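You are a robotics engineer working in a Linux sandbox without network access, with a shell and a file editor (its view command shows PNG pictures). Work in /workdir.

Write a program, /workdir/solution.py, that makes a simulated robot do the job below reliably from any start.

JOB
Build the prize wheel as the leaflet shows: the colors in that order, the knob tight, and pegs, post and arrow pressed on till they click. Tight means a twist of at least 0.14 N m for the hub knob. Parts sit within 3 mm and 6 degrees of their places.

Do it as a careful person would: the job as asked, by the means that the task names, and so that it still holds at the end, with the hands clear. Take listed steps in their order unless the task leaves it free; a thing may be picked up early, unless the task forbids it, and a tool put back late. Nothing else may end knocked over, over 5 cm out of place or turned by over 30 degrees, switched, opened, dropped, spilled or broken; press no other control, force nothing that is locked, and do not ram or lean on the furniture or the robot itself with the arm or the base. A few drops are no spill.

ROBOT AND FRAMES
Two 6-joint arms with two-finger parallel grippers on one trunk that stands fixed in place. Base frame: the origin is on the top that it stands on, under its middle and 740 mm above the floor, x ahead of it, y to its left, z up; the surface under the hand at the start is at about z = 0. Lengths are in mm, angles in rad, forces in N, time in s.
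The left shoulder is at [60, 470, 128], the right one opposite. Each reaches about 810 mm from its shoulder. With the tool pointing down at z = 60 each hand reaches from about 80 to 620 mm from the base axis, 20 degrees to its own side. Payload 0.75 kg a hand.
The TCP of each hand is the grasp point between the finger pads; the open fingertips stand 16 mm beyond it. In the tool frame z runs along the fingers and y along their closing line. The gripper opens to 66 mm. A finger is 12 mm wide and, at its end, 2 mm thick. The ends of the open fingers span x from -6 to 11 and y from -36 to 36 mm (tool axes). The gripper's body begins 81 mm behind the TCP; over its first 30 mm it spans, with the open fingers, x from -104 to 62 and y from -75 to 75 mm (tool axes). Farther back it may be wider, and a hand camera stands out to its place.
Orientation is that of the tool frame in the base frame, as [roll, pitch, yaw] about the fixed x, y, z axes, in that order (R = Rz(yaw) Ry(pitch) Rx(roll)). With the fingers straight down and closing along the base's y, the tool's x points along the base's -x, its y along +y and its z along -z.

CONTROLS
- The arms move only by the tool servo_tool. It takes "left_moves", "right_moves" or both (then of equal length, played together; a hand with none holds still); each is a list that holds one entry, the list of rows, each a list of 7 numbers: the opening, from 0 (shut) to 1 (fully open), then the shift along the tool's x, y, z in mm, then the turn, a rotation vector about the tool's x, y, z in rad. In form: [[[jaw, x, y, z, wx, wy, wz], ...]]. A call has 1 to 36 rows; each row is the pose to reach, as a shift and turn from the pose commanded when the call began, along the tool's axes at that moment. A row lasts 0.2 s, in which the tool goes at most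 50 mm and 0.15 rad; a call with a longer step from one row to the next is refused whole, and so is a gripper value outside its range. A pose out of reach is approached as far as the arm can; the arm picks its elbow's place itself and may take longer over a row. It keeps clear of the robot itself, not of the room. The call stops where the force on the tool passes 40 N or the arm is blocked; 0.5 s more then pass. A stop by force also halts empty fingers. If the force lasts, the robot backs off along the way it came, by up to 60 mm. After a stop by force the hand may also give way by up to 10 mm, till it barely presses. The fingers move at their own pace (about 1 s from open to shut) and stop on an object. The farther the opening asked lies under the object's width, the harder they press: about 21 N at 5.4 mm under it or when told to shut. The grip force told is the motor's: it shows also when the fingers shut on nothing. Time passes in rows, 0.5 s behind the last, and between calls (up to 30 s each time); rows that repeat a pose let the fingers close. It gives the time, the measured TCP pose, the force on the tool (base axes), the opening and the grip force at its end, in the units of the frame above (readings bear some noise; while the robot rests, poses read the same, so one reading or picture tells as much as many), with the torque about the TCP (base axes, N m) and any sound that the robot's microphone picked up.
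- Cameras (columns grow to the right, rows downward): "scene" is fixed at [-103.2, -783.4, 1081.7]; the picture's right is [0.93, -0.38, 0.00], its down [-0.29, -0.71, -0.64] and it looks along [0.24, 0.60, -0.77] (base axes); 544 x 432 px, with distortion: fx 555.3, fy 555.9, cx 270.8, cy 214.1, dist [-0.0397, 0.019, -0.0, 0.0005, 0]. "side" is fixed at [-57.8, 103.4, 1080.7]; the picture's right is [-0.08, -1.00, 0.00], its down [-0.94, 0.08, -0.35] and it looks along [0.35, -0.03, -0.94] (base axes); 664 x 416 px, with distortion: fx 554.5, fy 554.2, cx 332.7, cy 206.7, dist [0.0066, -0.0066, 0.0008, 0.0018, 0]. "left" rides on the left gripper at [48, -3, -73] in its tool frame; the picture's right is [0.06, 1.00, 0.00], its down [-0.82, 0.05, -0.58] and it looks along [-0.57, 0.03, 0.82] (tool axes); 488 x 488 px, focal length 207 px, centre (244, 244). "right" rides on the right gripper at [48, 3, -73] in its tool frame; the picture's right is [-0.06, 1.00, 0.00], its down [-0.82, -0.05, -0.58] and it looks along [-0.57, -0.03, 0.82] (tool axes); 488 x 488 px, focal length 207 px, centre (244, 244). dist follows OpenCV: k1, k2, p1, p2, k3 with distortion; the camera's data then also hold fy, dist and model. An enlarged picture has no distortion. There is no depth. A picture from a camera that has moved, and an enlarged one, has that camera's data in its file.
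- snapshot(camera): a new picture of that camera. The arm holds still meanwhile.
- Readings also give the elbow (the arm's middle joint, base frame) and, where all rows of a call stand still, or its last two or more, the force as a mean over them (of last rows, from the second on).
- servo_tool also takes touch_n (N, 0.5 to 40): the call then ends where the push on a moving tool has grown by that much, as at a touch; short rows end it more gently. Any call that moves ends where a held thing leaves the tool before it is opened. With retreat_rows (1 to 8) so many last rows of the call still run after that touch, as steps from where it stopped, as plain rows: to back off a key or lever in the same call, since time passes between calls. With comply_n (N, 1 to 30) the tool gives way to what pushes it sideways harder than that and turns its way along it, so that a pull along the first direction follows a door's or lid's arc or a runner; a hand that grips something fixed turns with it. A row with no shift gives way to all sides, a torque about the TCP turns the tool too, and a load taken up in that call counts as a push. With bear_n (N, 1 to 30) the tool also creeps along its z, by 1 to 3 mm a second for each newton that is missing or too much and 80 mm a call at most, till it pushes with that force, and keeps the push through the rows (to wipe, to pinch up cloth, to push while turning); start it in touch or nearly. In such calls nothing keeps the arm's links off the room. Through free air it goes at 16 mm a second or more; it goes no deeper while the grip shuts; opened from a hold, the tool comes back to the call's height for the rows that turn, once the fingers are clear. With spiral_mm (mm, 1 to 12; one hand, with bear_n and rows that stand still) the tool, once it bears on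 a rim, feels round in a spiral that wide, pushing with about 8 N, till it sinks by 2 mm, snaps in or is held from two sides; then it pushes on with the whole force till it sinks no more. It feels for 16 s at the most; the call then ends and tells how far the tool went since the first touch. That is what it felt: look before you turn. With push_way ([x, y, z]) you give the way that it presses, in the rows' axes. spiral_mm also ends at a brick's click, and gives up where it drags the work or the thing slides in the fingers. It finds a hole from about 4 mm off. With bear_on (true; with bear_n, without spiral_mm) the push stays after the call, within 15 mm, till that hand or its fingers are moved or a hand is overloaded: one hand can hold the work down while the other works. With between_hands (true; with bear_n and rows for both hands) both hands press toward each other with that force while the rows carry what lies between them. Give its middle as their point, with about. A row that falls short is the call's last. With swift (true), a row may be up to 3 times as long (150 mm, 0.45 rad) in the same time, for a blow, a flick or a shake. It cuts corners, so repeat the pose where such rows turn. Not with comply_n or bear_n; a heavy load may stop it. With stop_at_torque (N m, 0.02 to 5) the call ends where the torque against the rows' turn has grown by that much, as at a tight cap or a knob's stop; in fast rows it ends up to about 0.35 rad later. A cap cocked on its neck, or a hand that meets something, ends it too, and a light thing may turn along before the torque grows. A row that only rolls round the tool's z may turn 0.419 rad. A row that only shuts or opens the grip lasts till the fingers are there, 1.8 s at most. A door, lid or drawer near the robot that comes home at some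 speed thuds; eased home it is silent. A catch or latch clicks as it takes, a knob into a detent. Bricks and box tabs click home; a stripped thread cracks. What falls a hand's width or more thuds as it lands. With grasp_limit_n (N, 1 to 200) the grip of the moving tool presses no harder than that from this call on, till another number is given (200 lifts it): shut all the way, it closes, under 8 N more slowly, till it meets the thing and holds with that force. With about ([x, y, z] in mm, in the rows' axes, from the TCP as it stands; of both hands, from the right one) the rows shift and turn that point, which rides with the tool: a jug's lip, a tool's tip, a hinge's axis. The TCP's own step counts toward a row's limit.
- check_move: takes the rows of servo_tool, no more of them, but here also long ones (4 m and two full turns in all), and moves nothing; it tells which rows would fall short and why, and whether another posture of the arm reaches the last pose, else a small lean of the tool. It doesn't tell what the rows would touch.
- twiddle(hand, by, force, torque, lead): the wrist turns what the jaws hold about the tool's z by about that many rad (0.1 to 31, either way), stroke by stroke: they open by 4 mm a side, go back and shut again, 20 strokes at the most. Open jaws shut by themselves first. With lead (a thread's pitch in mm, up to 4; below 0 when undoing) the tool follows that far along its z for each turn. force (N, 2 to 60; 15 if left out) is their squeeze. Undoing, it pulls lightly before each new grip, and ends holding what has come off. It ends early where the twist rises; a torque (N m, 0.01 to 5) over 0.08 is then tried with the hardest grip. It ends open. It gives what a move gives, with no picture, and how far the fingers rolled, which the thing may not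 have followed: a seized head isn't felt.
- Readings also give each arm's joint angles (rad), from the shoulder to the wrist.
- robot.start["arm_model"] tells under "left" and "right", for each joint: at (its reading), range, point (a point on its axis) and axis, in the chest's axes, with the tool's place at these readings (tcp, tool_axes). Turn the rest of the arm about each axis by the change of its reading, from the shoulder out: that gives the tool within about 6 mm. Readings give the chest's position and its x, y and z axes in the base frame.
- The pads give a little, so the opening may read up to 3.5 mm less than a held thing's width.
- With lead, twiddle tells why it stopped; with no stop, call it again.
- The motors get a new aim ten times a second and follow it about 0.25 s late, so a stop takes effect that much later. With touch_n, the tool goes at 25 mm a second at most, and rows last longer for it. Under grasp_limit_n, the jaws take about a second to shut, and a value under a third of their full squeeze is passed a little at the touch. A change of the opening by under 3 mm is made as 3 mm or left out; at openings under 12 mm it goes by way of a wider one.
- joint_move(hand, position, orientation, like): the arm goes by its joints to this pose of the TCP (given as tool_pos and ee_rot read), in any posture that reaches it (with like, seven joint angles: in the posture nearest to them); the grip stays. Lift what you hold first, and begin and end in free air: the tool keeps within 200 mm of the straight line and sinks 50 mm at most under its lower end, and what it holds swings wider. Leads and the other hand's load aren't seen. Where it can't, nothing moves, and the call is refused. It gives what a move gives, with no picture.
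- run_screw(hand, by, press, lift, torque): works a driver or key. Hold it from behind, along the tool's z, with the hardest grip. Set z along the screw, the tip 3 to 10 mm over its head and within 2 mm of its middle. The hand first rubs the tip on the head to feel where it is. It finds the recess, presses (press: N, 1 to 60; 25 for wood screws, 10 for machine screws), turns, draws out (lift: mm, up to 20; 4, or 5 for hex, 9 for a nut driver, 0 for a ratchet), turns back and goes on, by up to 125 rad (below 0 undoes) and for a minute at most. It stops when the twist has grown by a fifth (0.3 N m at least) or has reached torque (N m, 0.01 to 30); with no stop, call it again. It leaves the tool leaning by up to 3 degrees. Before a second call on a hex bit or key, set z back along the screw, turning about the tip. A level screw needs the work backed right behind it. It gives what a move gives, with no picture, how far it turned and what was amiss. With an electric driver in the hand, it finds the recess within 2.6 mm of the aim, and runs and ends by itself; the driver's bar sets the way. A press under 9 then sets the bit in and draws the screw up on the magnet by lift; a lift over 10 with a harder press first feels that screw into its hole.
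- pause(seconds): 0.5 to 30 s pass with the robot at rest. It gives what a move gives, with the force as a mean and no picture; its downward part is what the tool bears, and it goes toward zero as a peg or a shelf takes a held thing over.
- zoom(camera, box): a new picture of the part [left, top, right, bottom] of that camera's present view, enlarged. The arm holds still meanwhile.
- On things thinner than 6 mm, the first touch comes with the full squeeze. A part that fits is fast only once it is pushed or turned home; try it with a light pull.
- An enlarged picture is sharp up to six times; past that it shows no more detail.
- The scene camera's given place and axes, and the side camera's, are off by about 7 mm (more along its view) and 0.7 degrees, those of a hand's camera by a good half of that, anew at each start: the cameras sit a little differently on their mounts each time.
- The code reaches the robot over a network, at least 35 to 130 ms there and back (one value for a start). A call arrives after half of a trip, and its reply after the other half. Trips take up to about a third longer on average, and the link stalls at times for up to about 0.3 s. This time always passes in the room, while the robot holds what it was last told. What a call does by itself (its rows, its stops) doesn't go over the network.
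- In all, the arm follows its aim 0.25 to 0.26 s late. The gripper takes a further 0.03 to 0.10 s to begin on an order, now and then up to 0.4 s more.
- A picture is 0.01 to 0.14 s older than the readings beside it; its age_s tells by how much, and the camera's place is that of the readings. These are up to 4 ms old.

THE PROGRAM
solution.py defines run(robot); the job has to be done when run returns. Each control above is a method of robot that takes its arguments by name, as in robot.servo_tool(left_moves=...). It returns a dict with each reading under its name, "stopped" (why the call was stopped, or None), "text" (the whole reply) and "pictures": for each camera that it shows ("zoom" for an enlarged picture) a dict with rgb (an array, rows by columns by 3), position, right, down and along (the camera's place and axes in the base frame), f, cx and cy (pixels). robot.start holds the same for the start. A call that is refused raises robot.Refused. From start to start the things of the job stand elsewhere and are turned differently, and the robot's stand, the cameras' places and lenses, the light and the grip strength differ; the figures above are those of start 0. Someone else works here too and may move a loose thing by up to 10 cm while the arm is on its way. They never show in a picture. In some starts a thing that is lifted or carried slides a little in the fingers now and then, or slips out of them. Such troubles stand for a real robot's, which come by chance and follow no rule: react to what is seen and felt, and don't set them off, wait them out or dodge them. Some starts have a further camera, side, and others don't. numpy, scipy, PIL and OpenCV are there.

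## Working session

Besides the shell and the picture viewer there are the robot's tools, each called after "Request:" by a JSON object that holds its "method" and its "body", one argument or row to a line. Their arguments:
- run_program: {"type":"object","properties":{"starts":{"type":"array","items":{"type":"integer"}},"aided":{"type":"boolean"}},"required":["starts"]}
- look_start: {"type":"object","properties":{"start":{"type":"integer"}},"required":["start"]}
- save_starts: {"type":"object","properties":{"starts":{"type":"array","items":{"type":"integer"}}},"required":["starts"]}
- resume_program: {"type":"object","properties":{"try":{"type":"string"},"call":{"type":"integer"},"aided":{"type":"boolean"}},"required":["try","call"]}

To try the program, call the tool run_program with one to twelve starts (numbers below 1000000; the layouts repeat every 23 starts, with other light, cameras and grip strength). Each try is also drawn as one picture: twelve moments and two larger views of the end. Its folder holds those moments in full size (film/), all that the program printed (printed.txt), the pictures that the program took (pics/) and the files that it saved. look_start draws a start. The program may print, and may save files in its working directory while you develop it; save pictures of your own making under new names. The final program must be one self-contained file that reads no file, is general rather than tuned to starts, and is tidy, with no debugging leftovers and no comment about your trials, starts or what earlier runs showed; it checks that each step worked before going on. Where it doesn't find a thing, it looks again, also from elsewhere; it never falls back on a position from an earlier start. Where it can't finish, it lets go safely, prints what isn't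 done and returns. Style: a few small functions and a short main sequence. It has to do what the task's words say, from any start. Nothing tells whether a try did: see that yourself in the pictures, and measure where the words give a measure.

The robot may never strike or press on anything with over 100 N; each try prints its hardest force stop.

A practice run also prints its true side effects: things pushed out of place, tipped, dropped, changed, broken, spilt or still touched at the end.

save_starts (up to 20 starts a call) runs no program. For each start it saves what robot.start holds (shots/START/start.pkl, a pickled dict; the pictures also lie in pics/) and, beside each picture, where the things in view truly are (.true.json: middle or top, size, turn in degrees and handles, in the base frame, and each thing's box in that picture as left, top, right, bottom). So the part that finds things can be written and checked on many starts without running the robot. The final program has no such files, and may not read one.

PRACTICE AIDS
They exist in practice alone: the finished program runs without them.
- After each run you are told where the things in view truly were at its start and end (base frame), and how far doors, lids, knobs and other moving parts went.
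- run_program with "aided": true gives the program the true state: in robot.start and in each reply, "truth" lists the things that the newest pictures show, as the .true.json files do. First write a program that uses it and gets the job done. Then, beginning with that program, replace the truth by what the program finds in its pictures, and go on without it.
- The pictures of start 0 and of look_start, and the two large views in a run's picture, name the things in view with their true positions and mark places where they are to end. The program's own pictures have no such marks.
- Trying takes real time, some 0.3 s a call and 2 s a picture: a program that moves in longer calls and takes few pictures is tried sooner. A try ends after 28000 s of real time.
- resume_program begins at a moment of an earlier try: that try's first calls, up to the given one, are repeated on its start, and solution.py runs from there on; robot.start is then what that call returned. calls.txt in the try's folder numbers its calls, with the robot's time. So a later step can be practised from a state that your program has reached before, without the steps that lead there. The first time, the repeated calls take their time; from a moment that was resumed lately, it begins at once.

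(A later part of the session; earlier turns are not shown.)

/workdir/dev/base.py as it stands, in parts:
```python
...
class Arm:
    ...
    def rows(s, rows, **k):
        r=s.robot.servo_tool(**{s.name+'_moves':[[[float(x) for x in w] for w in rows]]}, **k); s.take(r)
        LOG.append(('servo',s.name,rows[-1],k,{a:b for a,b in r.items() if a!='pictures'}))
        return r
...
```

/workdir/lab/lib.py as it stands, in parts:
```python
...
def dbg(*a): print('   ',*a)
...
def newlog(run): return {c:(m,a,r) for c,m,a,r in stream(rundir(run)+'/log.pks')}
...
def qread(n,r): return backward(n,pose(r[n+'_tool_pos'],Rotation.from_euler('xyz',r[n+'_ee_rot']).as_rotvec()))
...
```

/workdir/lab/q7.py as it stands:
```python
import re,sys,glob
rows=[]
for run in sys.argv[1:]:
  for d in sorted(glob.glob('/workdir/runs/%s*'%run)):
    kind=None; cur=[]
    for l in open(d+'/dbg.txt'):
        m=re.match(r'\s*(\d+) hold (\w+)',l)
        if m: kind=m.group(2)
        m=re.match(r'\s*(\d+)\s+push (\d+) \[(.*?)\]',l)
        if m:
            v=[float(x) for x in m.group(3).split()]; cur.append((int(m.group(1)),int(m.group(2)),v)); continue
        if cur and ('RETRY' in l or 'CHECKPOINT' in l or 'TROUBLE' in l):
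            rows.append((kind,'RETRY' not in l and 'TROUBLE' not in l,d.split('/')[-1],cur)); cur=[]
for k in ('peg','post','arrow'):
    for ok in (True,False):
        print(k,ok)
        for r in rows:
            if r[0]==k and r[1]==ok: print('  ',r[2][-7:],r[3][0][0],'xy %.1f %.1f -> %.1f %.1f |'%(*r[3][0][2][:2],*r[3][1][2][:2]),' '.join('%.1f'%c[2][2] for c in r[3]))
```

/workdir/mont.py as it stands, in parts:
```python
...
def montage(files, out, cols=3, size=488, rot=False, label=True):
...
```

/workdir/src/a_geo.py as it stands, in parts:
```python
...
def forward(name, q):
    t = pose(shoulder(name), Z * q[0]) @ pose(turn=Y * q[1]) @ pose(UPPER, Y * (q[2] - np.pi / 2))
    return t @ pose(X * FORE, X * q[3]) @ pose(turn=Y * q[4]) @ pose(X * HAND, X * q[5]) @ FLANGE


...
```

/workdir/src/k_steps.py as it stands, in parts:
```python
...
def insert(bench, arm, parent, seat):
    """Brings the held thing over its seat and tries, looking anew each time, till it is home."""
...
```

Request:
{"method": "run_program", "body": {
  "starts": [69,70,71,72,73,74,75,76,78,79],
  "aided": true
}}

```text
start 69: the program ran to its end; ended at 1849 s after 1098 calls; force stops 0; side effects: none; picture: runs/043_start69/film.png
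truly, at the start (base frame, mm): wheel base middle [324.0, 51.0, 37.0], turned -95.0 degrees; thrust bearing middle [53.0, 115.0, 6.0], turned -16.0 degrees; prize wheel disc middle [381.0, 354.0, 15.0], turned -94.0 degrees; red wedge middle [137.0, -272.0, 7.0], turned 130.0 degrees; blue wedge middle [369.0, -173.0, 7.0], turned 117.0 degrees; yellow wedge middle [282.0, -290.0, 7.0], turned 101.0 degrees; purple wedge middle [434.0, -289.0, 7.0], turned -62.0 degrees; orange wedge middle [476.0, -113.0, 7.0], turned -95.0 degrees; green wedge middle [130.0, -76.0, 7.0], turned 77.0 degrees; wheel peg middle [195.0, 186.0, 7.0], turned 112.0 degrees; wheel peg middle [123.0, 103.0, 7.0], turned 83.0 degrees; wheel peg middle [486.0, -13.0, 7.0], turned 56.0 degrees; wheel peg middle [366.0, 213.0, 7.0], turned 80.0 degrees; wheel peg middle [520.0, 87.0, 7.0], turned -51.0 degrees; wheel peg middle [491.0, 35.0, 7.0], turned 142.0 degrees; hub knob middle [117.0, 287.0, 11.0], turned -166.0 degrees
truly, at the end (base frame, mm): wheel base middle [324.0, 51.0, 37.0], turned -95.0 degrees; thrust bearing middle [327.0, 88.0, 24.0], turned -81.0 degrees; prize wheel disc middle [327.0, 88.0, 45.0], turned -153.0 degrees; red wedge middle [268.0, 91.0, 44.0], turned -93.0 degrees; blue wedge middle [295.0, 38.0, 44.0], turned -33.0 degrees; yellow wedge middle [354.0, 35.0, 44.0], turned 27.0 degrees; purple wedge middle [386.0, 85.0, 44.0], turned 87.0 degrees; orange wedge middle [360.0, 138.0, 44.0], turned 147.0 degrees; green wedge middle [301.0, 141.0, 44.0], turned -153.0 degrees; wheel peg middle [322.0, -5.0, 53.0], turned -12.0 degrees; wheel peg middle [333.0, 182.0, 53.0], turned 64.0 degrees; wheel peg middle [406.0, 37.0, 53.0], turned -48.0 degrees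; wheel peg middle [411.0, 130.0, 53.0], turned 57.0 degrees; wheel peg middle [244.0, 46.0, 53.0], turned -138.0 degrees; wheel peg middle [249.0, 140.0, 53.0], turned 160.0 degrees; hub knob middle [328.0, 88.0, 72.0], turned -156.0 degrees

start 70: the program ran to its end; ended at 2004 s after 1157 calls; force stops 0; side effects: none; picture: runs/043_start70/film.png
truly, at the start (base frame, mm): wheel base middle [345.0, 32.0, 37.0], turned -91.0 degrees; thrust bearing middle [57.0, 272.0, 6.0], turned -15.0 degrees; prize wheel disc middle [378.0, 338.0, 15.0], turned 83.0 degrees; red wedge middle [105.0, -328.0, 7.0], turned -76.0 degrees; blue wedge middle [436.0, -163.0, 7.0], turned -22.0 degrees; yellow wedge middle [347.0, -343.0, 7.0], turned 12.0 degrees; purple wedge middle [564.0, -231.0, 7.0], turned -43.0 degrees; orange wedge middle [312.0, -171.0, 7.0], turned 165.0 degrees; green wedge middle [87.0, -124.0, 7.0], turned 174.0 degrees; wheel peg middle [500.0, 29.0, 7.0], turned -65.0 degrees; wheel peg middle [196.0, 110.0, 7.0], turned -6.0 degrees; wheel peg middle [231.0, 241.0, 7.0], turned 60.0 degrees; wheel peg middle [152.0, 235.0, 7.0], turned 144.0 degrees; wheel peg middle [280.0, 199.0, 7.0], turned -10.0 degrees; wheel peg middle [165.0, -128.0, 7.0], turned -9.0 degrees; hub knob middle [229.0, 371.0, 11.0], turned -89.0 degrees
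truly, at the end (base frame, mm): wheel base middle [345.0, 32.0, 37.0], turned -91.0 degrees; thrust bearing middle [345.0, 70.0, 24.0], turned 20.0 degrees; prize wheel disc middle [345.0, 70.0, 45.0], turned 87.0 degrees; red wedge middle [286.0, 73.0, 44.0], turned -94.0 degrees; blue wedge middle [312.0, 20.0, 44.0], turned -34.0 degrees; yellow wedge middle [372.0, 17.0, 44.0], turned 26.0 degrees; purple wedge middle [405.0, 66.0, 44.0], turned 86.0 degrees; orange wedge middle [379.0, 120.0, 44.0], turned 147.0 degrees; green wedge middle [319.0, 123.0, 44.0], turned -153.0 degrees; wheel peg middle [340.0, -24.0, 53.0], turned -137.0 degrees; wheel peg middle [261.0, 28.0, 53.0], turned -137.0 degrees; wheel peg middle [351.0, 164.0, 53.0], turned 43.0 degrees; wheel peg middle [429.0, 112.0, 53.0], turned 61.0 degrees; wheel peg middle [267.0, 122.0, 53.0], turned -168.0 degrees; wheel peg middle [424.0, 18.0, 53.0], turned -64.0 degrees; hub knob middle [345.0, 70.0, 72.0], turned -76.0 degrees
trouble with the peg: the fingers missed the peg

start 71: the program ran to its end; ended at 1664 s after 1030 calls; force stops 0; side effects: none; picture: runs/043_start71/film.png
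truly, at the start (base frame, mm): wheel base middle [336.0, 87.0, 37.0], turned -85.0 degrees; thrust bearing middle [203.0, 122.0, 6.0], turned 19.0 degrees; prize wheel disc middle [365.0, 391.0, 15.0], turned -92.0 degrees; red wedge middle [329.0, -147.0, 7.0], turned 7.0 degrees; blue wedge middle [494.0, -205.0, 7.0], turned -89.0 degrees; yellow wedge middle [119.0, -138.0, 7.0], turned 68.0 degrees; purple wedge middle [44.0, -294.0, 7.0], turned 102.0 degrees; orange wedge middle [283.0, -252.0, 7.0], turned -131.0 degrees; green wedge middle [512.0, -361.0, 7.0], turned 67.0 degrees; wheel peg middle [203.0, 419.0, 7.0], turned 32.0 degrees; wheel peg middle [145.0, 147.0, 7.0], turned 92.0 degrees; wheel peg middle [485.0, -20.0, 7.0], turned 93.0 degrees; wheel peg middle [183.0, 73.0, 7.0], turned 15.0 degrees; wheel peg middle [483.0, 35.0, 7.0], turned -110.0 degrees; wheel peg middle [249.0, -142.0, 7.0], turned 133.0 degrees; hub knob middle [197.0, 257.0, 11.0], turned -77.0 degrees
truly, at the end (base frame, mm): wheel base middle [336.0, 87.0, 37.0], turned -85.0 degrees; thrust bearing middle [332.0, 125.0, 24.0], turned 38.0 degrees; prize wheel disc middle [332.0, 125.0, 45.0], turned -143.0 degrees; red wedge middle [273.0, 117.0, 44.0], turned -83.0 degrees; blue wedge middle [309.0, 69.0, 44.0], turned -23.0 degrees; yellow wedge middle [369.0, 77.0, 44.0], turned 37.0 degrees; purple wedge middle [391.0, 132.0, 44.0], turned 96.0 degrees; orange wedge middle [356.0, 180.0, 44.0], turned 158.0 degrees; green wedge middle [296.0, 172.0, 44.0], turned -143.0 degrees; wheel peg middle [246.0, 161.0, 54.0], turned -172.0 degrees; wheel peg middle [321.0, 218.0, 53.0], turned 55.0 degrees; wheel peg middle [407.0, 181.0, 53.0], turned 74.0 degrees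; wheel peg middle [419.0, 88.0, 53.0], turned 23.0 degrees; wheel peg middle [344.0, 31.0, 53.0], turned -50.0 degrees; wheel peg middle [257.0, 68.0, 53.0], turned -138.0 degrees; hub knob middle [333.0, 124.0, 72.0], turned -80.0 degrees

start 72: the program ran to its end; ended at 2151 s after 1049 calls; force stops 0; side effects: none; picture: runs/043_start72/film.png
truly, at the start (base frame, mm): wheel base middle [362.0, -25.0, 37.0], turned -90.0 degrees; thrust bearing middle [328.0, 406.0, 6.0], turned 52.0 degrees; prize wheel disc middle [394.0, 250.0, 15.0], turned -87.0 degrees; red wedge middle [321.0, -483.0, 7.0], turned -174.0 degrees; blue wedge middle [433.0, -243.0, 7.0], turned -7.0 degrees; yellow wedge middle [324.0, -225.0, 7.0], turned -171.0 degrees; purple wedge middle [58.0, -177.0, 7.0], turned -63.0 degrees; orange wedge middle [382.0, -363.0, 7.0], turned 169.0 degrees; green wedge middle [144.0, -358.0, 7.0], turned 169.0 degrees; wheel peg middle [223.0, -1.0, 7.0], turned -166.0 degrees; wheel peg middle [294.0, -315.0, 7.0], turned 127.0 degrees; wheel peg middle [152.0, 18.0, 7.0], turned -58.0 degrees; wheel peg middle [96.0, -38.0, 7.0], turned 102.0 degrees; wheel peg middle [170.0, -226.0, 7.0], turned -96.0 degrees; wheel peg middle [123.0, -90.0, 7.0], turned -60.0 degrees; hub knob middle [225.0, 60.0, 11.0], turned -148.0 degrees
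truly, at the end (base frame, mm): wheel base middle [362.0, -25.0, 37.0], turned -90.0 degrees; thrust bearing middle [362.0, 12.0, 24.0], turned -127.0 degrees; prize wheel disc middle [362.0, 13.0, 45.0], turned -147.0 degrees; red wedge middle [302.0, 9.0, 44.0], turned -87.0 degrees; blue wedge middle [335.0, -41.0, 44.0], turned -26.0 degrees; yellow wedge middle [394.0, -37.0, 44.0], turned 33.0 degrees; purple wedge middle [421.0, 16.0, 44.0], turned 93.0 degrees; orange wedge middle [388.0, 65.0, 44.0], turned 153.0 degrees; green wedge middle [329.0, 62.0, 44.0], turned -147.0 degrees; wheel peg middle [356.0, 106.0, 53.0], turned 65.0 degrees; wheel peg middle [367.0, -81.0, 53.0], turned -55.0 degrees; wheel peg middle [440.0, 64.0, 53.0], turned 99.0 degrees; wheel peg middle [446.0, -30.0, 53.0], turned -102.0 degrees; wheel peg middle [283.0, -39.0, 53.0], turned -164.0 degrees; wheel peg middle [278.0, 55.0, 53.0], turned -174.0 degrees; hub knob middle [362.0, 13.0, 72.0], turned 165.0 degrees
trouble with the red wedge: the fingers missed the red wedge

start 73: the program ran to its end; ended at 1811 s after 1128 calls; force stops 0; side effects: none; picture: runs/043_start73/film.png
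truly, at the start (base frame, mm): wheel base middle [340.0, 47.0, 37.0], turned -90.0 degrees; thrust bearing middle [114.0, 198.0, 6.0], turned -34.0 degrees; prize wheel disc middle [481.0, 421.0, 15.0], turned -63.0 degrees; red wedge middle [126.0, -304.0, 7.0], turned 180.0 degrees; blue wedge middle [415.0, -174.0, 7.0], turned -135.0 degrees; yellow wedge middle [83.0, -79.0, 7.0], turned 93.0 degrees; purple wedge middle [252.0, -341.0, 7.0], turned -177.0 degrees; orange wedge middle [291.0, -191.0, 7.0], turned -87.0 degrees; green wedge middle [542.0, -285.0, 7.0], turned -135.0 degrees; wheel peg middle [308.0, 404.0, 7.0], turned -43.0 degrees; wheel peg middle [269.0, 283.0, 7.0], turned -106.0 degrees; wheel peg middle [181.0, -10.0, 7.0], turned -32.0 degrees; wheel peg middle [341.0, -118.0, 7.0], turned -75.0 degrees; wheel peg middle [235.0, 223.0, 7.0], turned 86.0 degrees; wheel peg middle [227.0, 1.0, 7.0], turned -83.0 degrees; hub knob middle [94.0, 276.0, 11.0], turned -82.0 degrees
truly, at the end (base frame, mm): wheel base middle [340.0, 47.0, 37.0], turned -90.0 degrees; thrust bearing middle [340.0, 85.0, 24.0], turned -13.0 degrees; prize wheel disc middle [340.0, 85.0, 45.0], turned -93.0 degrees; red wedge middle [280.0, 88.0, 44.0], turned -93.0 degrees; blue wedge middle [307.0, 35.0, 44.0], turned -33.0 degrees; yellow wedge middle [367.0, 32.0, 44.0], turned 27.0 degrees; purple wedge middle [399.0, 82.0, 44.0], turned 88.0 degrees; orange wedge middle [372.0, 135.0, 44.0], turned 148.0 degrees; green wedge middle [313.0, 137.0, 44.0], turned -153.0 degrees; wheel peg middle [256.0, 42.0, 53.0], turned -151.0 degrees; wheel peg middle [345.0, 179.0, 53.0], turned 55.0 degrees; wheel peg middle [261.0, 136.0, 53.0], turned -165.0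 degrees; wheel peg middle [419.0, 34.0, 53.0], turned -63.0 degrees; wheel peg middle [423.0, 128.0, 53.0], turned 46.0 degrees; wheel peg middle [335.0, -9.0, 53.0], turned -62.0 degrees; hub knob middle [340.0, 85.0, 72.0], turned -60.0 degrees

start 74: the program ran to its end; ended at 2099 s after 1193 calls; force stops 0; side effects: none; picture: runs/043_start74/film.png
truly, at the start (base frame, mm): wheel base middle [318.0, -68.0, 37.0], turned -88.0 degrees; thrust bearing middle [173.0, -69.0, 6.0], turned 4.0 degrees; prize wheel disc middle [384.0, 229.0, 15.0], turned -102.0 degrees; red wedge middle [252.0, -436.0, 7.0], turned 72.0 degrees; blue wedge middle [86.0, -266.0, 7.0], turned -101.0 degrees; yellow wedge middle [167.0, -203.0, 7.0], turned -93.0 degrees; purple wedge middle [352.0, -380.0, 7.0], turned -71.0 degrees; orange wedge middle [260.0, -264.0, 7.0], turned -120.0 degrees; green wedge middle [349.0, -256.0, 7.0], turned -89.0 degrees; wheel peg middle [174.0, -116.0, 7.0], turned 76.0 degrees; wheel peg middle [159.0, -24.0, 7.0], turned -104.0 degrees; wheel peg middle [201.0, 166.0, 7.0], turned 72.0 degrees; wheel peg middle [488.0, -125.0, 7.0], turned -147.0 degrees; wheel peg middle [154.0, 49.0, 7.0], turned 179.0 degrees; wheel peg middle [486.0, -332.0, 7.0], turned 93.0 degrees; hub knob middle [83.0, 338.0, 11.0], turned 153.0 degrees
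truly, at the end (base frame, mm): wheel base middle [318.0, -68.0, 37.0], turned -88.0 degrees; thrust bearing middle [316.0, -30.0, 24.0], turned 14.0 degrees; prize wheel disc middle [316.0, -31.0, 45.0], turned -97.0 degrees; red wedge middle [257.0, -24.0, 44.0], turned -96.0 degrees; blue wedge middle [281.0, -79.0, 44.0], turned -36.0 degrees; yellow wedge middle [340.0, -85.0, 44.0], turned 24.0 degrees; purple wedge middle [375.0, -37.0, 44.0], turned 84.0 degrees; orange wedge middle [351.0, 17.0, 44.0], turned 143.0 degrees; green wedge middle [292.0, 24.0, 44.0], turned -157.0 degrees; wheel peg middle [392.0, -86.0, 53.0], turned -52.0 degrees; wheel peg middle [327.0, 63.0, 53.0], turned 37.0 degrees; wheel peg middle [240.0, 25.0, 53.0], turned 161.0 degrees; wheel peg middle [305.0, -124.0, 53.0], turned -70.0 degrees; wheel peg middle [402.0, 7.0, 53.0], turned 51.0 degrees; wheel peg middle [230.0, -68.0, 53.0], turned 96.0 degrees; hub knob middle [316.0, -30.0, 72.0], turned -170.0 degrees
trouble with the orange wedge: the left arm stopped in row 7 (left hand): the held thing left the tool; the commanded pose is now the measured one
trouble with the green wedge: the right arm stopped in row 17 (right hand): the held thing left the tool; the commanded pose is now the measured one
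trouble with the peg: the right arm stopped in row 9 (right hand): the held thing left the tool; the commanded pose is now the measured one
trouble with the peg: no hand gets at the peg

start 75: the program ran to its end; ended at 1917 s after 1058 calls; force stops 0; side effects: none; picture: runs/043_start75/film.png
truly, at the start (base frame, mm): wheel base middle [339.0, 66.0, 37.0], turned -95.0 degrees; thrust bearing middle [76.0, 315.0, 6.0], turned -163.0 degrees; prize wheel disc middle [459.0, 439.0, 15.0], turned -89.0 degrees; red wedge middle [177.0, -309.0, 7.0], turned 90.0 degrees; blue wedge middle [477.0, -39.0, 7.0], turned 95.0 degrees; yellow wedge middle [501.0, -270.0, 7.0], turned -55.0 degrees; purple wedge middle [176.0, -86.0, 7.0], turned 8.0 degrees; orange wedge middle [301.0, -228.0, 7.0], turned -173.0 degrees; green wedge middle [326.0, -380.0, 7.0], turned -91.0 degrees; wheel peg middle [197.0, 25.0, 7.0], turned -60.0 degrees; wheel peg middle [172.0, -13.0, 7.0], turned -2.0 degrees; wheel peg middle [407.0, -111.0, 7.0], turned -105.0 degrees; wheel peg middle [157.0, 113.0, 7.0], turned -146.0 degrees; wheel peg middle [327.0, 247.0, 7.0], turned -48.0 degrees; wheel peg middle [482.0, 122.0, 7.0], turned 89.0 degrees; hub knob middle [176.0, 176.0, 11.0], turned 126.0 degrees
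truly, at the end (base frame, mm): wheel base middle [337.0, 67.0, 37.0], turned -94.0 degrees; thrust bearing middle [340.0, 104.0, 24.0], turned -133.0 degrees; prize wheel disc middle [340.0, 104.0, 45.0], turned -159.0 degrees; red wedge middle [282.0, 114.0, 44.0], turned -100.0 degrees; blue wedge middle [303.0, 58.0, 44.0], turned -39.0 degrees; yellow wedge middle [361.0, 49.0, 44.0], turned 21.0 degrees; purple wedge middle [398.0, 95.0, 44.0], turned 81.0 degrees; orange wedge middle [378.0, 151.0, 44.0], turned 141.0 degrees; green wedge middle [319.0, 160.0, 44.0], turned -159.0 degrees; wheel peg middle [325.0, 12.0, 53.0], turned -48.0 degrees; wheel peg middle [267.0, 164.0, 54.0], turned -166.0 degrees; wheel peg middle [413.0, 45.0, 53.0], turned -74.0 degrees; wheel peg middle [355.0, 197.0, 53.0], turned 125.0 degrees; wheel peg middle [428.0, 138.0, 53.0], turned 19.0 degrees; wheel peg middle [252.0, 71.0, 53.0], turned -152.0 degrees; hub knob middle [340.0, 105.0, 72.0], turned 167.0 degrees
trouble with the peg: the peg does not click
trouble with the peg: the peg does not click

start 76: the program ran to its end; ended at 1847 s after 1058 calls; force stops 0; side effects: none; picture: runs/043_start76/film.png
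truly, at the start (base frame, mm): wheel base middle [340.0, -53.0, 37.0], turned -90.0 degrees; thrust bearing middle [96.0, 205.0, 6.0], turned -39.0 degrees; prize wheel disc middle [365.0, 256.0, 15.0], turned -92.0 degrees; red wedge middle [320.0, -404.0, 7.0], turned 29.0 degrees; blue wedge middle [478.0, -255.0, 7.0], turned -13.0 degrees; yellow wedge middle [273.0, -501.0, 7.0], turned 172.0 degrees; purple wedge middle [341.0, -262.0, 7.0], turned 23.0 degrees; orange wedge middle [487.0, -150.0, 7.0], turned -117.0 degrees; green wedge middle [200.0, -246.0, 7.0], turned 152.0 degrees; wheel peg middle [401.0, 107.0, 7.0], turned -105.0 degrees; wheel peg middle [147.0, 117.0, 7.0], turned 19.0 degrees; wheel peg middle [201.0, -114.0, 7.0], turned -41.0 degrees; wheel peg middle [460.0, -35.0, 7.0], turned -168.0 degrees; wheel peg middle [507.0, -70.0, 7.0], turned -39.0 degrees; wheel peg middle [116.0, -352.0, 7.0], turned 101.0 degrees; hub knob middle [475.0, 49.0, 11.0], turned -86.0 degrees
truly, at the end (base frame, mm): wheel base middle [340.0, -53.0, 37.0], turned -90.0 degrees; thrust bearing middle [340.0, -15.0, 24.0], turned -123.0 degrees; prize wheel disc middle [340.0, -15.0, 45.0], turned -156.0 degrees; red wedge middle [281.0, -9.0, 44.0], turned -96.0 degrees; blue wedge middle [305.0, -63.0, 44.0], turned -36.0 degrees; yellow wedge middle [363.0, -70.0, 44.0], turned 24.0 degrees; purple wedge middle [398.0, -21.0, 44.0], turned 84.0 degrees; orange wedge middle [374.0, 33.0, 44.0], turned 144.0 degrees; green wedge middle [315.0, 39.0, 44.0], turned -156.0 degrees; wheel peg middle [349.0, 78.0, 53.0], turned 68.0 degrees; wheel peg middle [254.0, -54.0, 53.0], turned -170.0 degrees; wheel peg middle [330.0, -109.0, 53.0], turned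 -79.0 degrees; wheel peg middle [426.0, 23.0, 53.0], turned -102.0 degrees; wheel peg middle [264.0, 40.0, 53.0], turned 142.0 degrees; wheel peg middle [416.0, -71.0, 53.0], turned -68.0 degrees; hub knob middle [340.0, -15.0, 72.0], turned -85.0 degrees
trouble with the peg: the right arm stopped in row 11 (right hand): the held thing left the tool; the commanded pose is now the measured one

start 78: the program ran to its end; ended at 1711 s after 1097 calls; force stops 0; side effects: none; picture: runs/043_start78/film.png
truly, at the start (base frame, mm): wheel base middle [341.0, 24.0, 37.0], turned -67.0 degrees; thrust bearing middle [141.0, 247.0, 6.0], turned 38.0 degrees; prize wheel disc middle [325.0, 314.0, 15.0], turned -95.0 degrees; red wedge middle [74.0, -327.0, 7.0], turned 45.0 degrees; blue wedge middle [5.0, -173.0, 7.0], turned -22.0 degrees; yellow wedge middle [218.0, -199.0, 7.0], turned -86.0 degrees; purple wedge middle [172.0, -31.0, 7.0], turned -92.0 degrees; orange wedge middle [236.0, -400.0, 7.0], turned -154.0 degrees; green wedge middle [378.0, -253.0, 7.0], turned 14.0 degrees; wheel peg middle [288.0, -213.0, 7.0], turned 65.0 degrees; wheel peg middle [352.0, -176.0, 7.0], turned -80.0 degrees; wheel peg middle [12.0, 226.0, 7.0], turned -164.0 degrees; wheel peg middle [99.0, 19.0, 7.0], turned -52.0 degrees; wheel peg middle [282.0, -326.0, 7.0], turned 168.0 degrees; wheel peg middle [172.0, 126.0, 7.0], turned 0.0 degrees; hub knob middle [129.0, 78.0, 11.0], turned -118.0 degrees
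truly, at the end (base frame, mm): wheel base middle [341.0, 24.0, 37.0], turned -67.0 degrees; thrust bearing middle [325.0, 59.0, 24.0], turned 62.0 degrees; prize wheel disc middle [326.0, 59.0, 45.0], turned -131.0 degrees; red wedge middle [269.0, 39.0, 44.0], turned -70.0 degrees; blue wedge middle [315.0, 0.0, 44.0], turned -10.0 degrees; yellow wedge middle [370.0, 20.0, 44.0], turned 50.0 degrees; purple wedge middle [382.0, 79.0, 44.0], turned 109.0 degrees; orange wedge middle [337.0, 117.0, 44.0], turned 169.0 degrees; green wedge middle [280.0, 97.0, 44.0], turned -131.0 degrees; wheel peg middle [264.0, -12.0, 53.0], turned -165.0 degrees; wheel peg middle [418.0, 42.0, 53.0], turned -52.0 degrees; wheel peg middle [233.0, 76.0, 53.0], turned 169.0 degrees; wheel peg middle [387.0, 130.0, 53.0], turned 48.0 degrees; wheel peg middle [357.0, -30.0, 53.0], turned -70.0 degrees; wheel peg middle [295.0, 148.0, 53.0], turned 99.0 degrees; hub knob middle [326.0, 59.0, 72.0], turned -104.0 degrees

start 79: the program ran to its end; ended at 1878 s after 1100 calls; force stops 0; side effects: none; picture: runs/043_start79/film.png
truly, at the start (base frame, mm): wheel base middle [340.0, -53.0, 37.0], turned -90.0 degrees; thrust bearing middle [251.0, 411.0, 6.0], turned 55.0 degrees; prize wheel disc middle [448.0, 329.0, 15.0], turned 13.0 degrees; red wedge middle [336.0, -230.0, 7.0], turned 16.0 degrees; blue wedge middle [476.0, -53.0, 7.0], turned -84.0 degrees; yellow wedge middle [37.0, -340.0, 7.0], turned 167.0 degrees; purple wedge middle [461.0, -275.0, 7.0], turned 14.0 degrees; orange wedge middle [589.0, -322.0, 7.0], turned -140.0 degrees; green wedge middle [59.0, -131.0, 7.0], turned 91.0 degrees; wheel peg middle [137.0, -87.0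, 7.0], turned -112.0 degrees; wheel peg middle [118.0, 119.0, 7.0], turned -20.0 degrees; wheel peg middle [171.0, -34.0, 7.0], turned 80.0 degrees; wheel peg middle [293.0, 193.0, 7.0], turned -41.0 degrees; wheel peg middle [222.0, -27.0, 7.0], turned 132.0 degrees; wheel peg middle [180.0, 89.0, 7.0], turned -19.0 degrees; hub knob middle [267.0, 125.0, 11.0], turned 29.0 degrees
truly, at the end (base frame, mm): wheel base middle [340.0, -52.0, 37.0], turned -90.0 degrees; thrust bearing middle [340.0, -15.0, 24.0], turned -92.0 degrees; prize wheel disc middle [340.0, -15.0, 45.0], turned 27.0 degrees; red wedge middle [280.0, -12.0, 44.0], turned -93.0 degrees; blue wedge middle [307.0, -65.0, 44.0], turned -33.0 degrees; yellow wedge middle [366.0, -68.0, 44.0], turned 27.0 degrees; purple wedge middle [399.0, -17.0, 44.0], turned 87.0 degrees; orange wedge middle [372.0, 35.0, 44.0], turned 147.0 degrees; green wedge middle [312.0, 38.0, 44.0], turned -153.0 degrees; wheel peg middle [335.0, -109.0, 53.0], turned -64.0 degrees; wheel peg middle [423.0, 28.0, 53.0], turned 53.0 degrees; wheel peg middle [345.0, 79.0, 53.0], turned 58.0 degrees; wheel peg middle [256.0, -58.0, 53.0], turned 177.0 degrees; wheel peg middle [418.0, -66.0, 53.0], turned -47.0 degrees; wheel peg middle [261.0, 36.0, 53.0], turned 163.0 degrees; hub knob middle [340.0, -15.0, 72.0], turned 30.0 degrees
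trouble with the yellow wedge: the right arm stopped in row 13 (right hand): the held thing left the tool; the commanded pose is now the measured one
```

```bash
cd /workdir; python3 lab/q7.py 043 | cut -c1-120; cat mont.py
```

```text
peg True
   start69 711 xy 0.2 -0.5 -> 0.5 -0.4 | 7.0 5.4 2.8 1.1 -2.8
   start69 760 xy 0.5 0.5 -> 0.4 0.8 | 5.2 2.9 1.1 -3.0
   start69 792 xy 0.1 1.4 -> 0.2 1.4 | 6.1 5.0 2.6 0.4 -3.6
   start69 834 xy 0.4 -0.2 -> 0.4 -0.9 | 6.8 4.4 1.6 -2.9
   start69 899 xy -0.1 -0.7 -> 0.0 -0.5 | 6.3 4.7 2.3 0.7 -3.0
   start69 951 xy 0.1 0.9 -> -0.5 1.5 | 6.0 2.2 0.9 -3.0
   start70 843 xy -0.0 -0.7 -> -0.3 -1.0 | 5.8 4.8 2.6 -2.7
   start70 881 xy -0.8 0.7 -> -0.9 0.9 | 4.5 1.8 -3.7
   start70 927 xy 0.4 0.8 -> 0.8 1.2 | 7.3 4.8 2.0 -2.3
   start70 957 xy 0.8 -1.3 -> 0.7 -1.3 | 7.7 6.9 4.3 1.8 -2.3
   start70 1002 xy 0.0 0.1 -> 0.3 0.3 | 6.9 5.9 3.7 1.6 -2.5
   start70 1050 xy 0.3 0.3 -> 0.7 0.8 | 5.2 3.4 1.3 -3.3
   start71 709 xy 0.6 -1.1 -> -0.1 -0.3 | 4.6 3.1 1.5 1.0 -3.2
   start71 742 xy -0.3 -1.0 -> -0.5 -1.6 | 6.0 4.0 1.4 -4.3
   start71 771 xy 0.6 0.8 -> 1.2 1.2 | 8.1 4.7 1.3 -2.8
   start71 809 xy 0.3 0.8 -> 0.4 1.4 | 7.2 3.8 0.6 -4.2
   start71 868 xy 0.1 0.4 -> 0.2 0.1 | 6.4 5.7 4.8 2.4 -2.0
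   start71 932 xy 0.9 -0.2 -> 0.5 -0.5 | 3.6 2.3 0.8 -3.3
   start72 685 xy 0.7 0.2 -> 1.3 1.0 | 8.0 5.4 2.9 0.7 -3.1
   start72 726 xy 0.5 0.1 -> 0.3 -0.5 | 6.5 3.1 1.1 -3.2
   start72 778 xy 0.4 -0.4 -> 0.5 -0.8 | 5.8 3.5 1.1 -2.8
   start72 808 xy 0.5 -1.0 -> 0.7 -0.8 | 5.6 4.1 0.9 -1.0 -4.6
   start72 841 xy -0.5 -0.3 -> -0.7 -0.7 | 4.0 1.8 0.7 -3.0
   start72 889 xy -0.5 0.2 -> -1.0 0.7 | 6.2 2.9 1.0 -2.8
   start73 815 xy 0.4 0.7 -> 0.7 1.0 | 6.6 4.3 2.1 -2.4
   start73 849 xy 0.8 -1.1 -> 0.9 -1.1 | 5.6 4.4 1.9 0.2 -2.9
   start73 880 xy 0.5 0.0 -> 0.9 0.5 | 6.2 4.1 1.7 -3.3
   start73 907 xy -0.3 0.4 -> -0.4 1.0 | 5.4 2.5 0.5 -3.4
   start73 956 xy 0.9 0.6 -> 0.9 0.6 | 6.6 5.9 5.0 2.3 -1.8
   start73 1023 xy -0.5 -0.4 -> -0.8 -1.0 | 6.5 4.5 1.6 -3.0
   start74 806 xy 0.5 -1.2 -> 0.6 -1.2 | 5.3 4.0 1.5 0.8 -3.4
   start74 836 xy 0.7 0.7 -> 0.4 0.3 | 7.7 6.2 4.1 0.5 -3.7
   start74 891 xy 0.5 0.1 -> 0.5 0.5 | 6.6 4.2 1.6 -2.6
   start74 925 xy 0.1 0.0 -> -0.2 0.8 | 7.3 5.4 2.9 1.2 -3.0
   start74 1017 xy -0.4 -0.2 -> -0.3 -1.0 | 5.5 3.3 1.3 -0.0 -4.1
   start74 1055 xy 0.5 -0.4 -> 0.6 -0.6 | 4.7 3.0 0.5 -3.2
   start75 621 xy -0.4 0.2 -> -0.1 0.7 | 6.0 5.0 2.8 0.5 -3.2
   start75 670 xy 0.8 -0.6 -> 0.8 -0.8 | 6.8 5.2 2.1 -3.8
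   start75 699 xy 0.3 0.4 -> 0.3 0.9 | 7.9 6.2 2.6 0.7 -3.1
   start75 737 xy 0.5 0.3 -> 0.2 0.8 | 5.5 2.5 -0.9 -3.4
   start75 902 xy 0.1 0.8 -> -0.0 0.7 | 8.2 6.7 5.5 3.3 0.2 -1.7 -3.3
   start75 947 xy 0.1 -0.5 -> 0.3 -0.8 | 5.8 2.8 1.3 -2.7
   start76 758 xy 0.2 -0.8 -> 0.8 -1.5 | 6.3 4.6 2.0 -2.6
   start76 788 xy 0.5 0.3 -> 0.3 -0.1 | 8.3 7.1 4.3 1.8 -2.3
   start76 837 xy 0.1 0.6 -> 0.1 1.0 | 5.6 3.3 1.0 -2.6
   start76 885 xy 0.3 -0.0 -> 0.2 0.8 | 6.3 3.4 1.1 -3.2
   start76 934 xy 0.7 -0.3 -> 0.6 -0.5 | 7.3 5.7 1.6 -3.0
   start76 968 xy 0.8 -0.3 -> 0.2 0.1 | 7.2 2.9 1.2 -3.1
   start78 700 xy 0.1 -1.0 -> 0.4 -1.2 | 5.9 3.3 1.3 -2.9
   start78 793 xy 0.5 0.6 -> 0.6 1.4 | 7.6 5.2 2.5 1.0 -2.4
   start78 833 xy 0.5 0.7 -> 0.8 1.0 | 6.2 4.2 1.6 -2.6
   start78 870 xy -0.2 0.2 -> -0.2 -0.1 | 5.6 3.7 1.0 -3.5
   start78 920 xy 0.2 0.1 -> -0.6 1.6 | 6.8 5.4 3.7 2.0 -2.4
   start78 954 xy 0.3 0.5 -> 0.0 0.7 | 5.0 3.0 -2.2
   start79 778 xy 0.4 -0.1 -> 0.2 0.4 | 6.5 4.2 1.0 -3.9
   start79 825 xy -0.2 1.4 -> 0.1 1.5 | 6.0 4.0 2.3 -1.9
   start79 857 xy 0.2 -0.2 -> 0.3 -0.3 | 6.4 5.3 2.1 0.0 -3.7
   start79 889 xy 0.2 -0.7 -> -0.2 -1.2 | 3.8 1.8 0.1 -4.1
   start79 949 xy 0.7 1.2 -> 0.9 1.0 | 4.6 2.3 1.1 -2.7
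   start79 989 xy 0.2 0.5 -> 0.1 0.8 | 6.3 2.9 1.3 -3.1
peg False
   start73 1010 xy -0.9 1.1 -> -1.0 0.6 | 7.8 7.1 6.8
   start75 774 xy 0.5 0.9 -> 0.3 1.1 | 6.5 5.6 3.9 2.7 -0.0 -0.9 -3.1
   start75 846 xy -0.3 0.7 -> -0.3 0.8 | 7.2 6.3 5.2 1.9 0.5 0.3 0.2
post True
   start69 992 xy -0.9 -0.7 -> -1.0 -0.6 | 11.0 6.5 1.8 1.6 1.6 1.0
   start70 1109 xy -0.3 -0.3 -> -0.9 -0.9 | 8.3 1.3 1.0 1.0 0.0
   start71 976 xy 1.6 -0.1 -> 1.5 -0.1 | 14.9 14.9 14.9 2.0 0.7
   start72 927 xy 0.8 0.5 -> 1.0 0.7 | 8.4 5.7 2.2 1.4 1.1 -0.0
   start73 1078 xy 0.1 0.5 -> 0.1 0.6 | 8.9 4.4 1.5 1.4 1.3 0.6
   start74 1085 xy 0.3 0.5 -> 0.1 0.7 | 8.6 6.4 2.0 1.3 1.3 0.4
   start75 977 xy 0.0 0.2 -> -0.7 -0.1 | 13.8 7.3 1.8 1.5 1.4 0.5
   start76 1006 xy 0.1 0.9 -> -0.1 1.3 | 10.7 7.3 3.1 1.1 1.1 0.1
   start78 1009 xy -0.1 0.6 -> 0.2 0.7 | 12.5 8.2 2.8 0.7 0.5 0.5 -0.5
   start79 1018 xy -0.4 0.1 -> -0.5 0.5 | 10.8 9.1 6.5 3.4 1.4 1.2 1.2 1.1 0.2
post False
arrow True
   start69 1078 xy -0.1 -0.1 -> -0.2 -0.1 | 3.4 3.3 2.5
   start70 1136 xy 0.4 0.7 -> 0.6 0.7 | 2.1 1.6 1.7 0.7
   start71 1008 xy -0.1 -0.4 -> 1.1 -0.1 | 8.9 2.7 2.3 2.3 1.6
   start72 979 xy -0.1 -0.2 -> 0.0 -0.0 | 8.3 8.2 2.4 2.1 1.9 1.0
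   start73 1107 xy 0.8 0.7 -> 0.5 0.6 | 4.6 2.9 2.8 2.8 1.7
   start74 1173 xy 0.3 -0.2 -> -0.4 0.5 | 9.7 5.5 3.5 3.2 2.3
   start75 1034 xy 0.5 0.6 -> 1.0 0.3 | 8.4 8.0 3.4 1.7 1.8 1.6 0.7
   start76 1036 xy -0.3 0.2 -> -0.1 0.3 | 7.0 4.9 2.5 2.4 2.3 2.2 1.2
   start78 1075 xy -0.1 0.3 -> 0.1 0.5 | 3.4 3.3 3.2 3.0 1.9
   start79 1077 xy -0.0 0.4 -> -0.1 0.3 | 7.7 5.4 2.7 2.6 2.4 2.2 1.3
arrow False
import sys, cv2, numpy as np
def montage(files, out, cols=3, size=488, rot=False, label=True):
    ims=[]
    for f in files:
        im=cv2.imread(f) if isinstance(f,str) else f
        if rot: im=im[::-1,::-1]
        s=size/max(im.shape[:2]); im=cv2.resize(im,None,fx=s,fy=s,interpolation=cv2.INTER_AREA if s<1 else cv2.INTER_CUBIC)
        c=np.zeros((size,size,3),np.uint8); c[:im.shape[0],:im.shape[1]]=im[:size,:size]
        if label and isinstance(f,str): cv2.putText(c,'/'.join(f.split('/')[-3:]).replace('/pics','')[-40:],(3,12),0,0.42,(0,255,255),1)
        ims.append(c)
    while len(ims)%cols: ims.append(np.zeros_like(ims[0]))
    cv2.imwrite(out,np.vstack([np.hstack(ims[i:i+cols]) for i in range(0,len(ims),cols)]))
if __name__=='__main__':
    import argparse
    a=argparse.ArgumentParser(); a.add_argument('out'); a.add_argument('files',nargs='+'); a.add_argument('-c',type=int,default=3); a.add_argument('-s',type=int,default=488); a.add_argument('-r',action='store_true')
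    a=a.parse_args(); montage(a.files,a.out,a.c,a.s,a.r)
```

View /workdir/runs/043_start74/film.png

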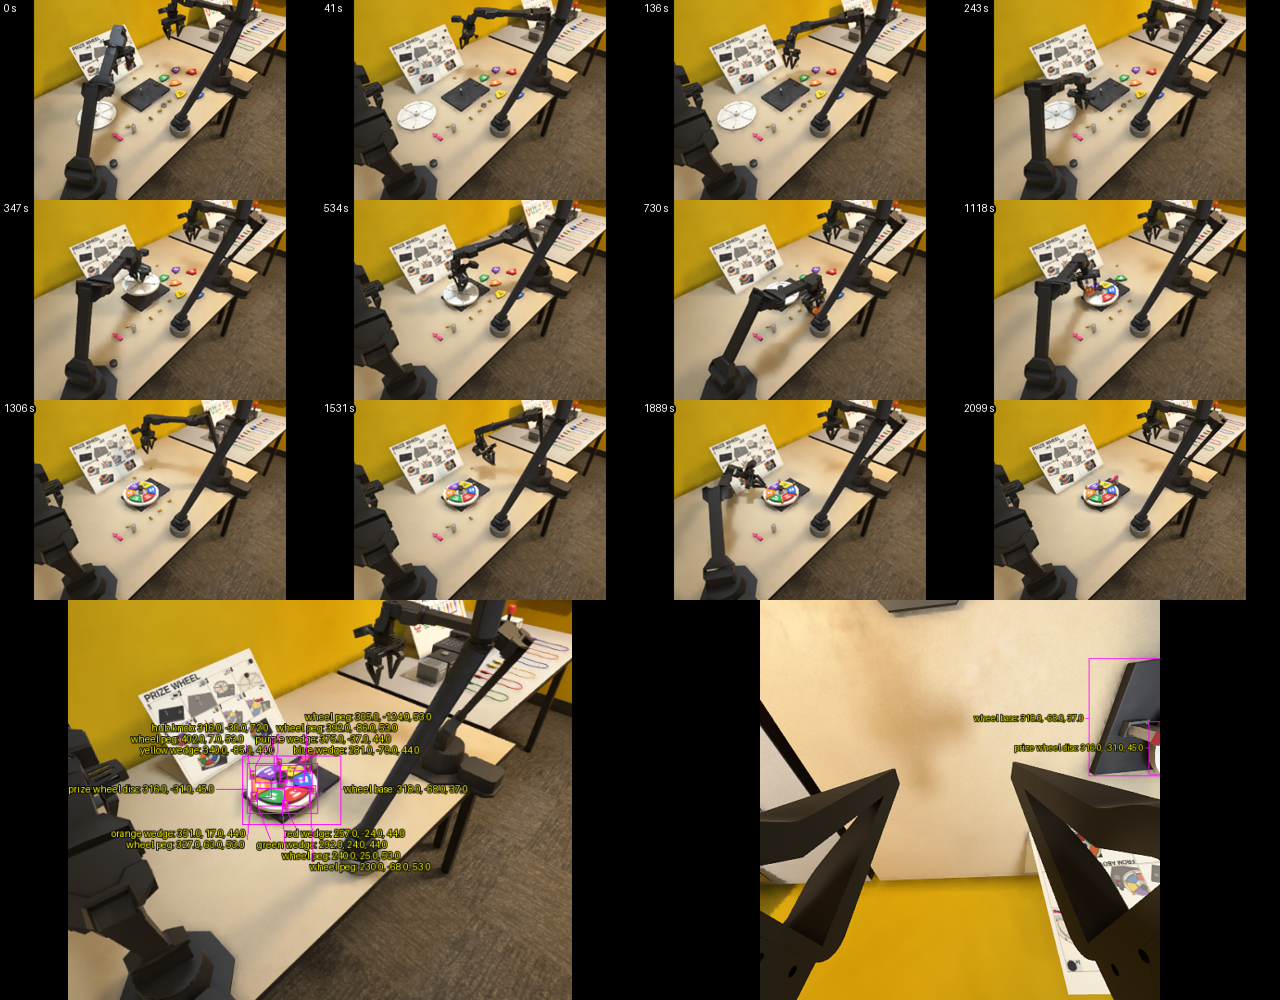

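```bash
cd /workdir && ls runs/043_start74/film | tail -4; cat > lab/ends.py <<'E'
import sys,glob,cv2,numpy as np
sys.path.insert(0,'/workdir')
from mont import montage
ims=[]
for d in sorted(glob.glob('/workdir/runs/%s_*'%sys.argv[1])):
    f=sorted(glob.glob(d+'/film/*.png')+glob.glob(d+'/film/*.jpg'))[-1]; im=cv2.imread(f)
    hsv=cv2.cvtColor(im,cv2.COLOR_BGR2HSV)
    m=((hsv[...,0]>55)&(hsv[...,0]<85)&(hsv[...,1]>120)&(hsv[...,2]>60)).astype(np.uint8)
    n,l,st,c=cv2.connectedComponentsWithStats(m); k=1+st[1:,4].argmax()
    cr=cv2.getRectSubPix(im,(130,130),(float(c[k][0])+12,float(c[k][1])-12)); cr=cv2.resize(cr,(390,390),interpolation=cv2.INTER_CUBIC)
    cv2.putText(cr,d.split('_')[-1],(4,16),0,0.6,(0,255,255),2); ims.append(cr)
montage(ims,'/workdir/tmp/a.png',4,390)
E
python3 lab/ends.py 043
```

```text
08_1306s.png
09_1531s.png
10_1889s.png
11_2099s.png
```

View /workdir/tmp/a.png

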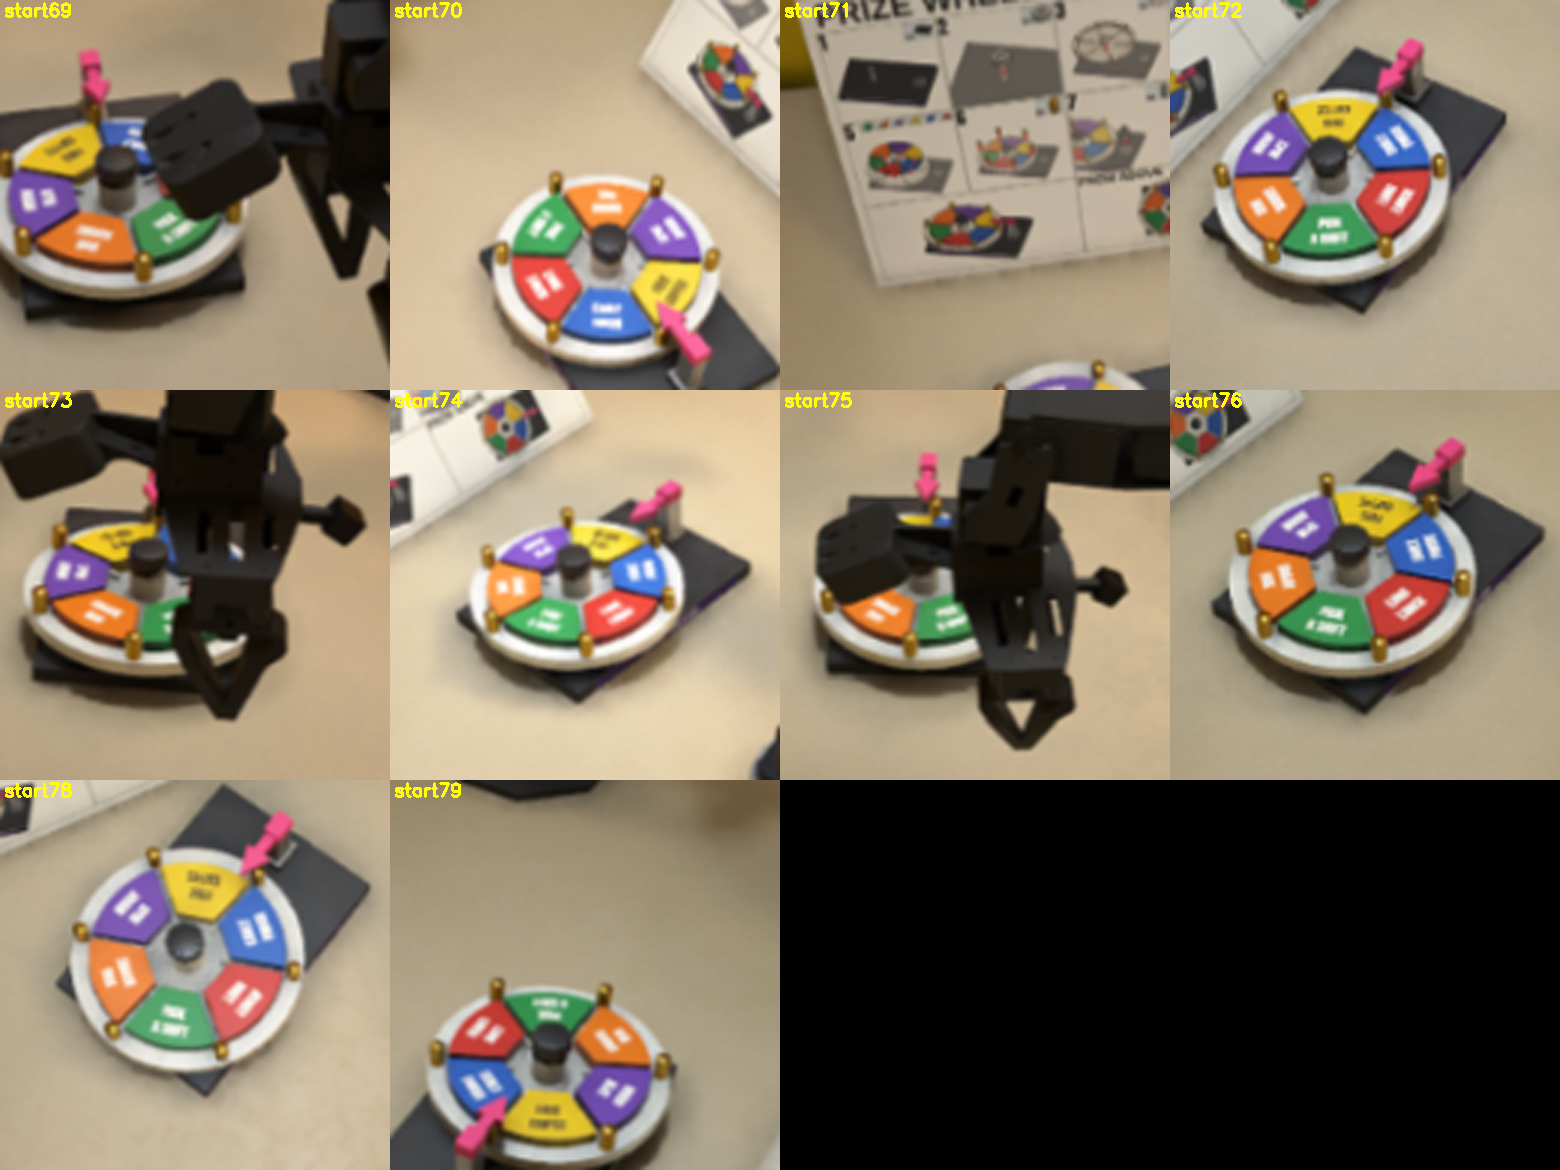

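```bash
cd /workdir/lab && cat > knobs.py <<'E'
from lib import *
import re
for d in sorted(glob.glob('/workdir/runs/%s_*'%sys.argv[1])):
    run=d.split('/')[-1]; log=newlog(run)
    rolls=[(int(l.split()[0]),float(l.split()[2]),float(l.split()[3])) for l in open(d+'/dbg.txt') if re.match(r'\s*\d+\s+roll ',l)]
    def ky(c):
        T=log[c][2].get('truth') or []; T=T['things'] if isinstance(T,dict) else T
        return next((t['yaw'] for t in T if 'knob' in t['name']),None)
    last=rolls[-1][0]; rows=[]
    for c in range(last-5,last+2):
        m,a,r=log[c]
        if m in('servo_tool','joint_move'):
            n=a.get('hand') or [k for k in a if k.endswith('_moves')][0][:-6]; q=qread(n,r)
            rows.append('%.0f/%s/%.2f'%(np.degrees(q[5]),ky(c),-forward(n,q)[:3,2]@r[n+'_moment']))
    ys=[ky(c) for c in sorted(log) if c>last and ky(c) is not None]
    print(run[-2:],' '.join(rows),'| later',min(ys),max(ys))
E
python3 knobs.py 043; python3 -c "
import cv2,glob
im=cv2.imread(sorted(glob.glob('/workdir/runs/043_start71/film/*'))[-1]); cv2.imwrite('/workdir/tmp/a.png',cv2.resize(im,None,fx=1.5,fy=1.5))"
```

```text
69 58/-120.0/0.04 67/-128.0/0.10 75/-137.0/0.13 84/-145.0/0.23 92/-153.0/0.25 98/-156.0/0.85 98/-156.0/0.09 | later -156.0 -156.0
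70 41/-41.0/0.06 50/-50.0/0.09 58/-58.0/0.15 66/-66.0/0.24 75/-74.0/0.30 82/-76.0/0.48 82/-76.0/0.02 | later -76.0 -76.0
71 32/-38.0/0.13 41/-47.0/-0.01 50/-55.0/0.08 58/-64.0/0.11 66/-72.0/0.24 74/-80.0/0.35 74/-80.0/0.02 | later -80.0 -80.0
72 58/-158.0/0.07 67/-167.0/0.08 75/-175.0/0.11 83/177.0/0.25 92/168.0/0.29 99/165.0/0.63 99/165.0/0.09 | later 165.0 165.0
73 41/-22.0/0.05 50/-30.0/0.08 58/-38.0/0.16 66/-47.0/0.28 75/-55.0/0.28 82/-60.0/0.62 82/-60.0/0.04 | later -60.0 -60.0
74 59/-131.0/0.05 67/-139.0/0.02 75/-147.0/0.10 84/-156.0/0.20 92/-164.0/0.28 100/-171.0/0.42 100/-170.0/0.01 | later -170.0 -170.0
75 41/-156.0/0.07 50/-165.0/0.10 58/-173.0/0.14 66/179.0/0.22 75/170.0/0.27 83/167.0/0.39 83/167.0/0.03 | later 167.0 167.0
76 32/-43.0/0.08 41/-52.0/0.06 50/-61.0/0.06 58/-69.0/0.17 66/-78.0/0.26 75/-85.0/0.32 75/-85.0/-0.01 | later -85.0 -85.0
78 58/-63.0/0.12 67/-72.0/0.13 75/-80.0/0.15 84/-89.0/0.23 92/-97.0/0.27 99/-104.0/0.67 99/-104.0/0.01 | later -104.0 -104.0
79 41/64.0/0.05 50/56.0/0.08 58/48.0/0.14 66/40.0/0.27 75/31.0/0.26 82/29.0/0.61 82/30.0/-0.00 | later 30.0 30.0
```

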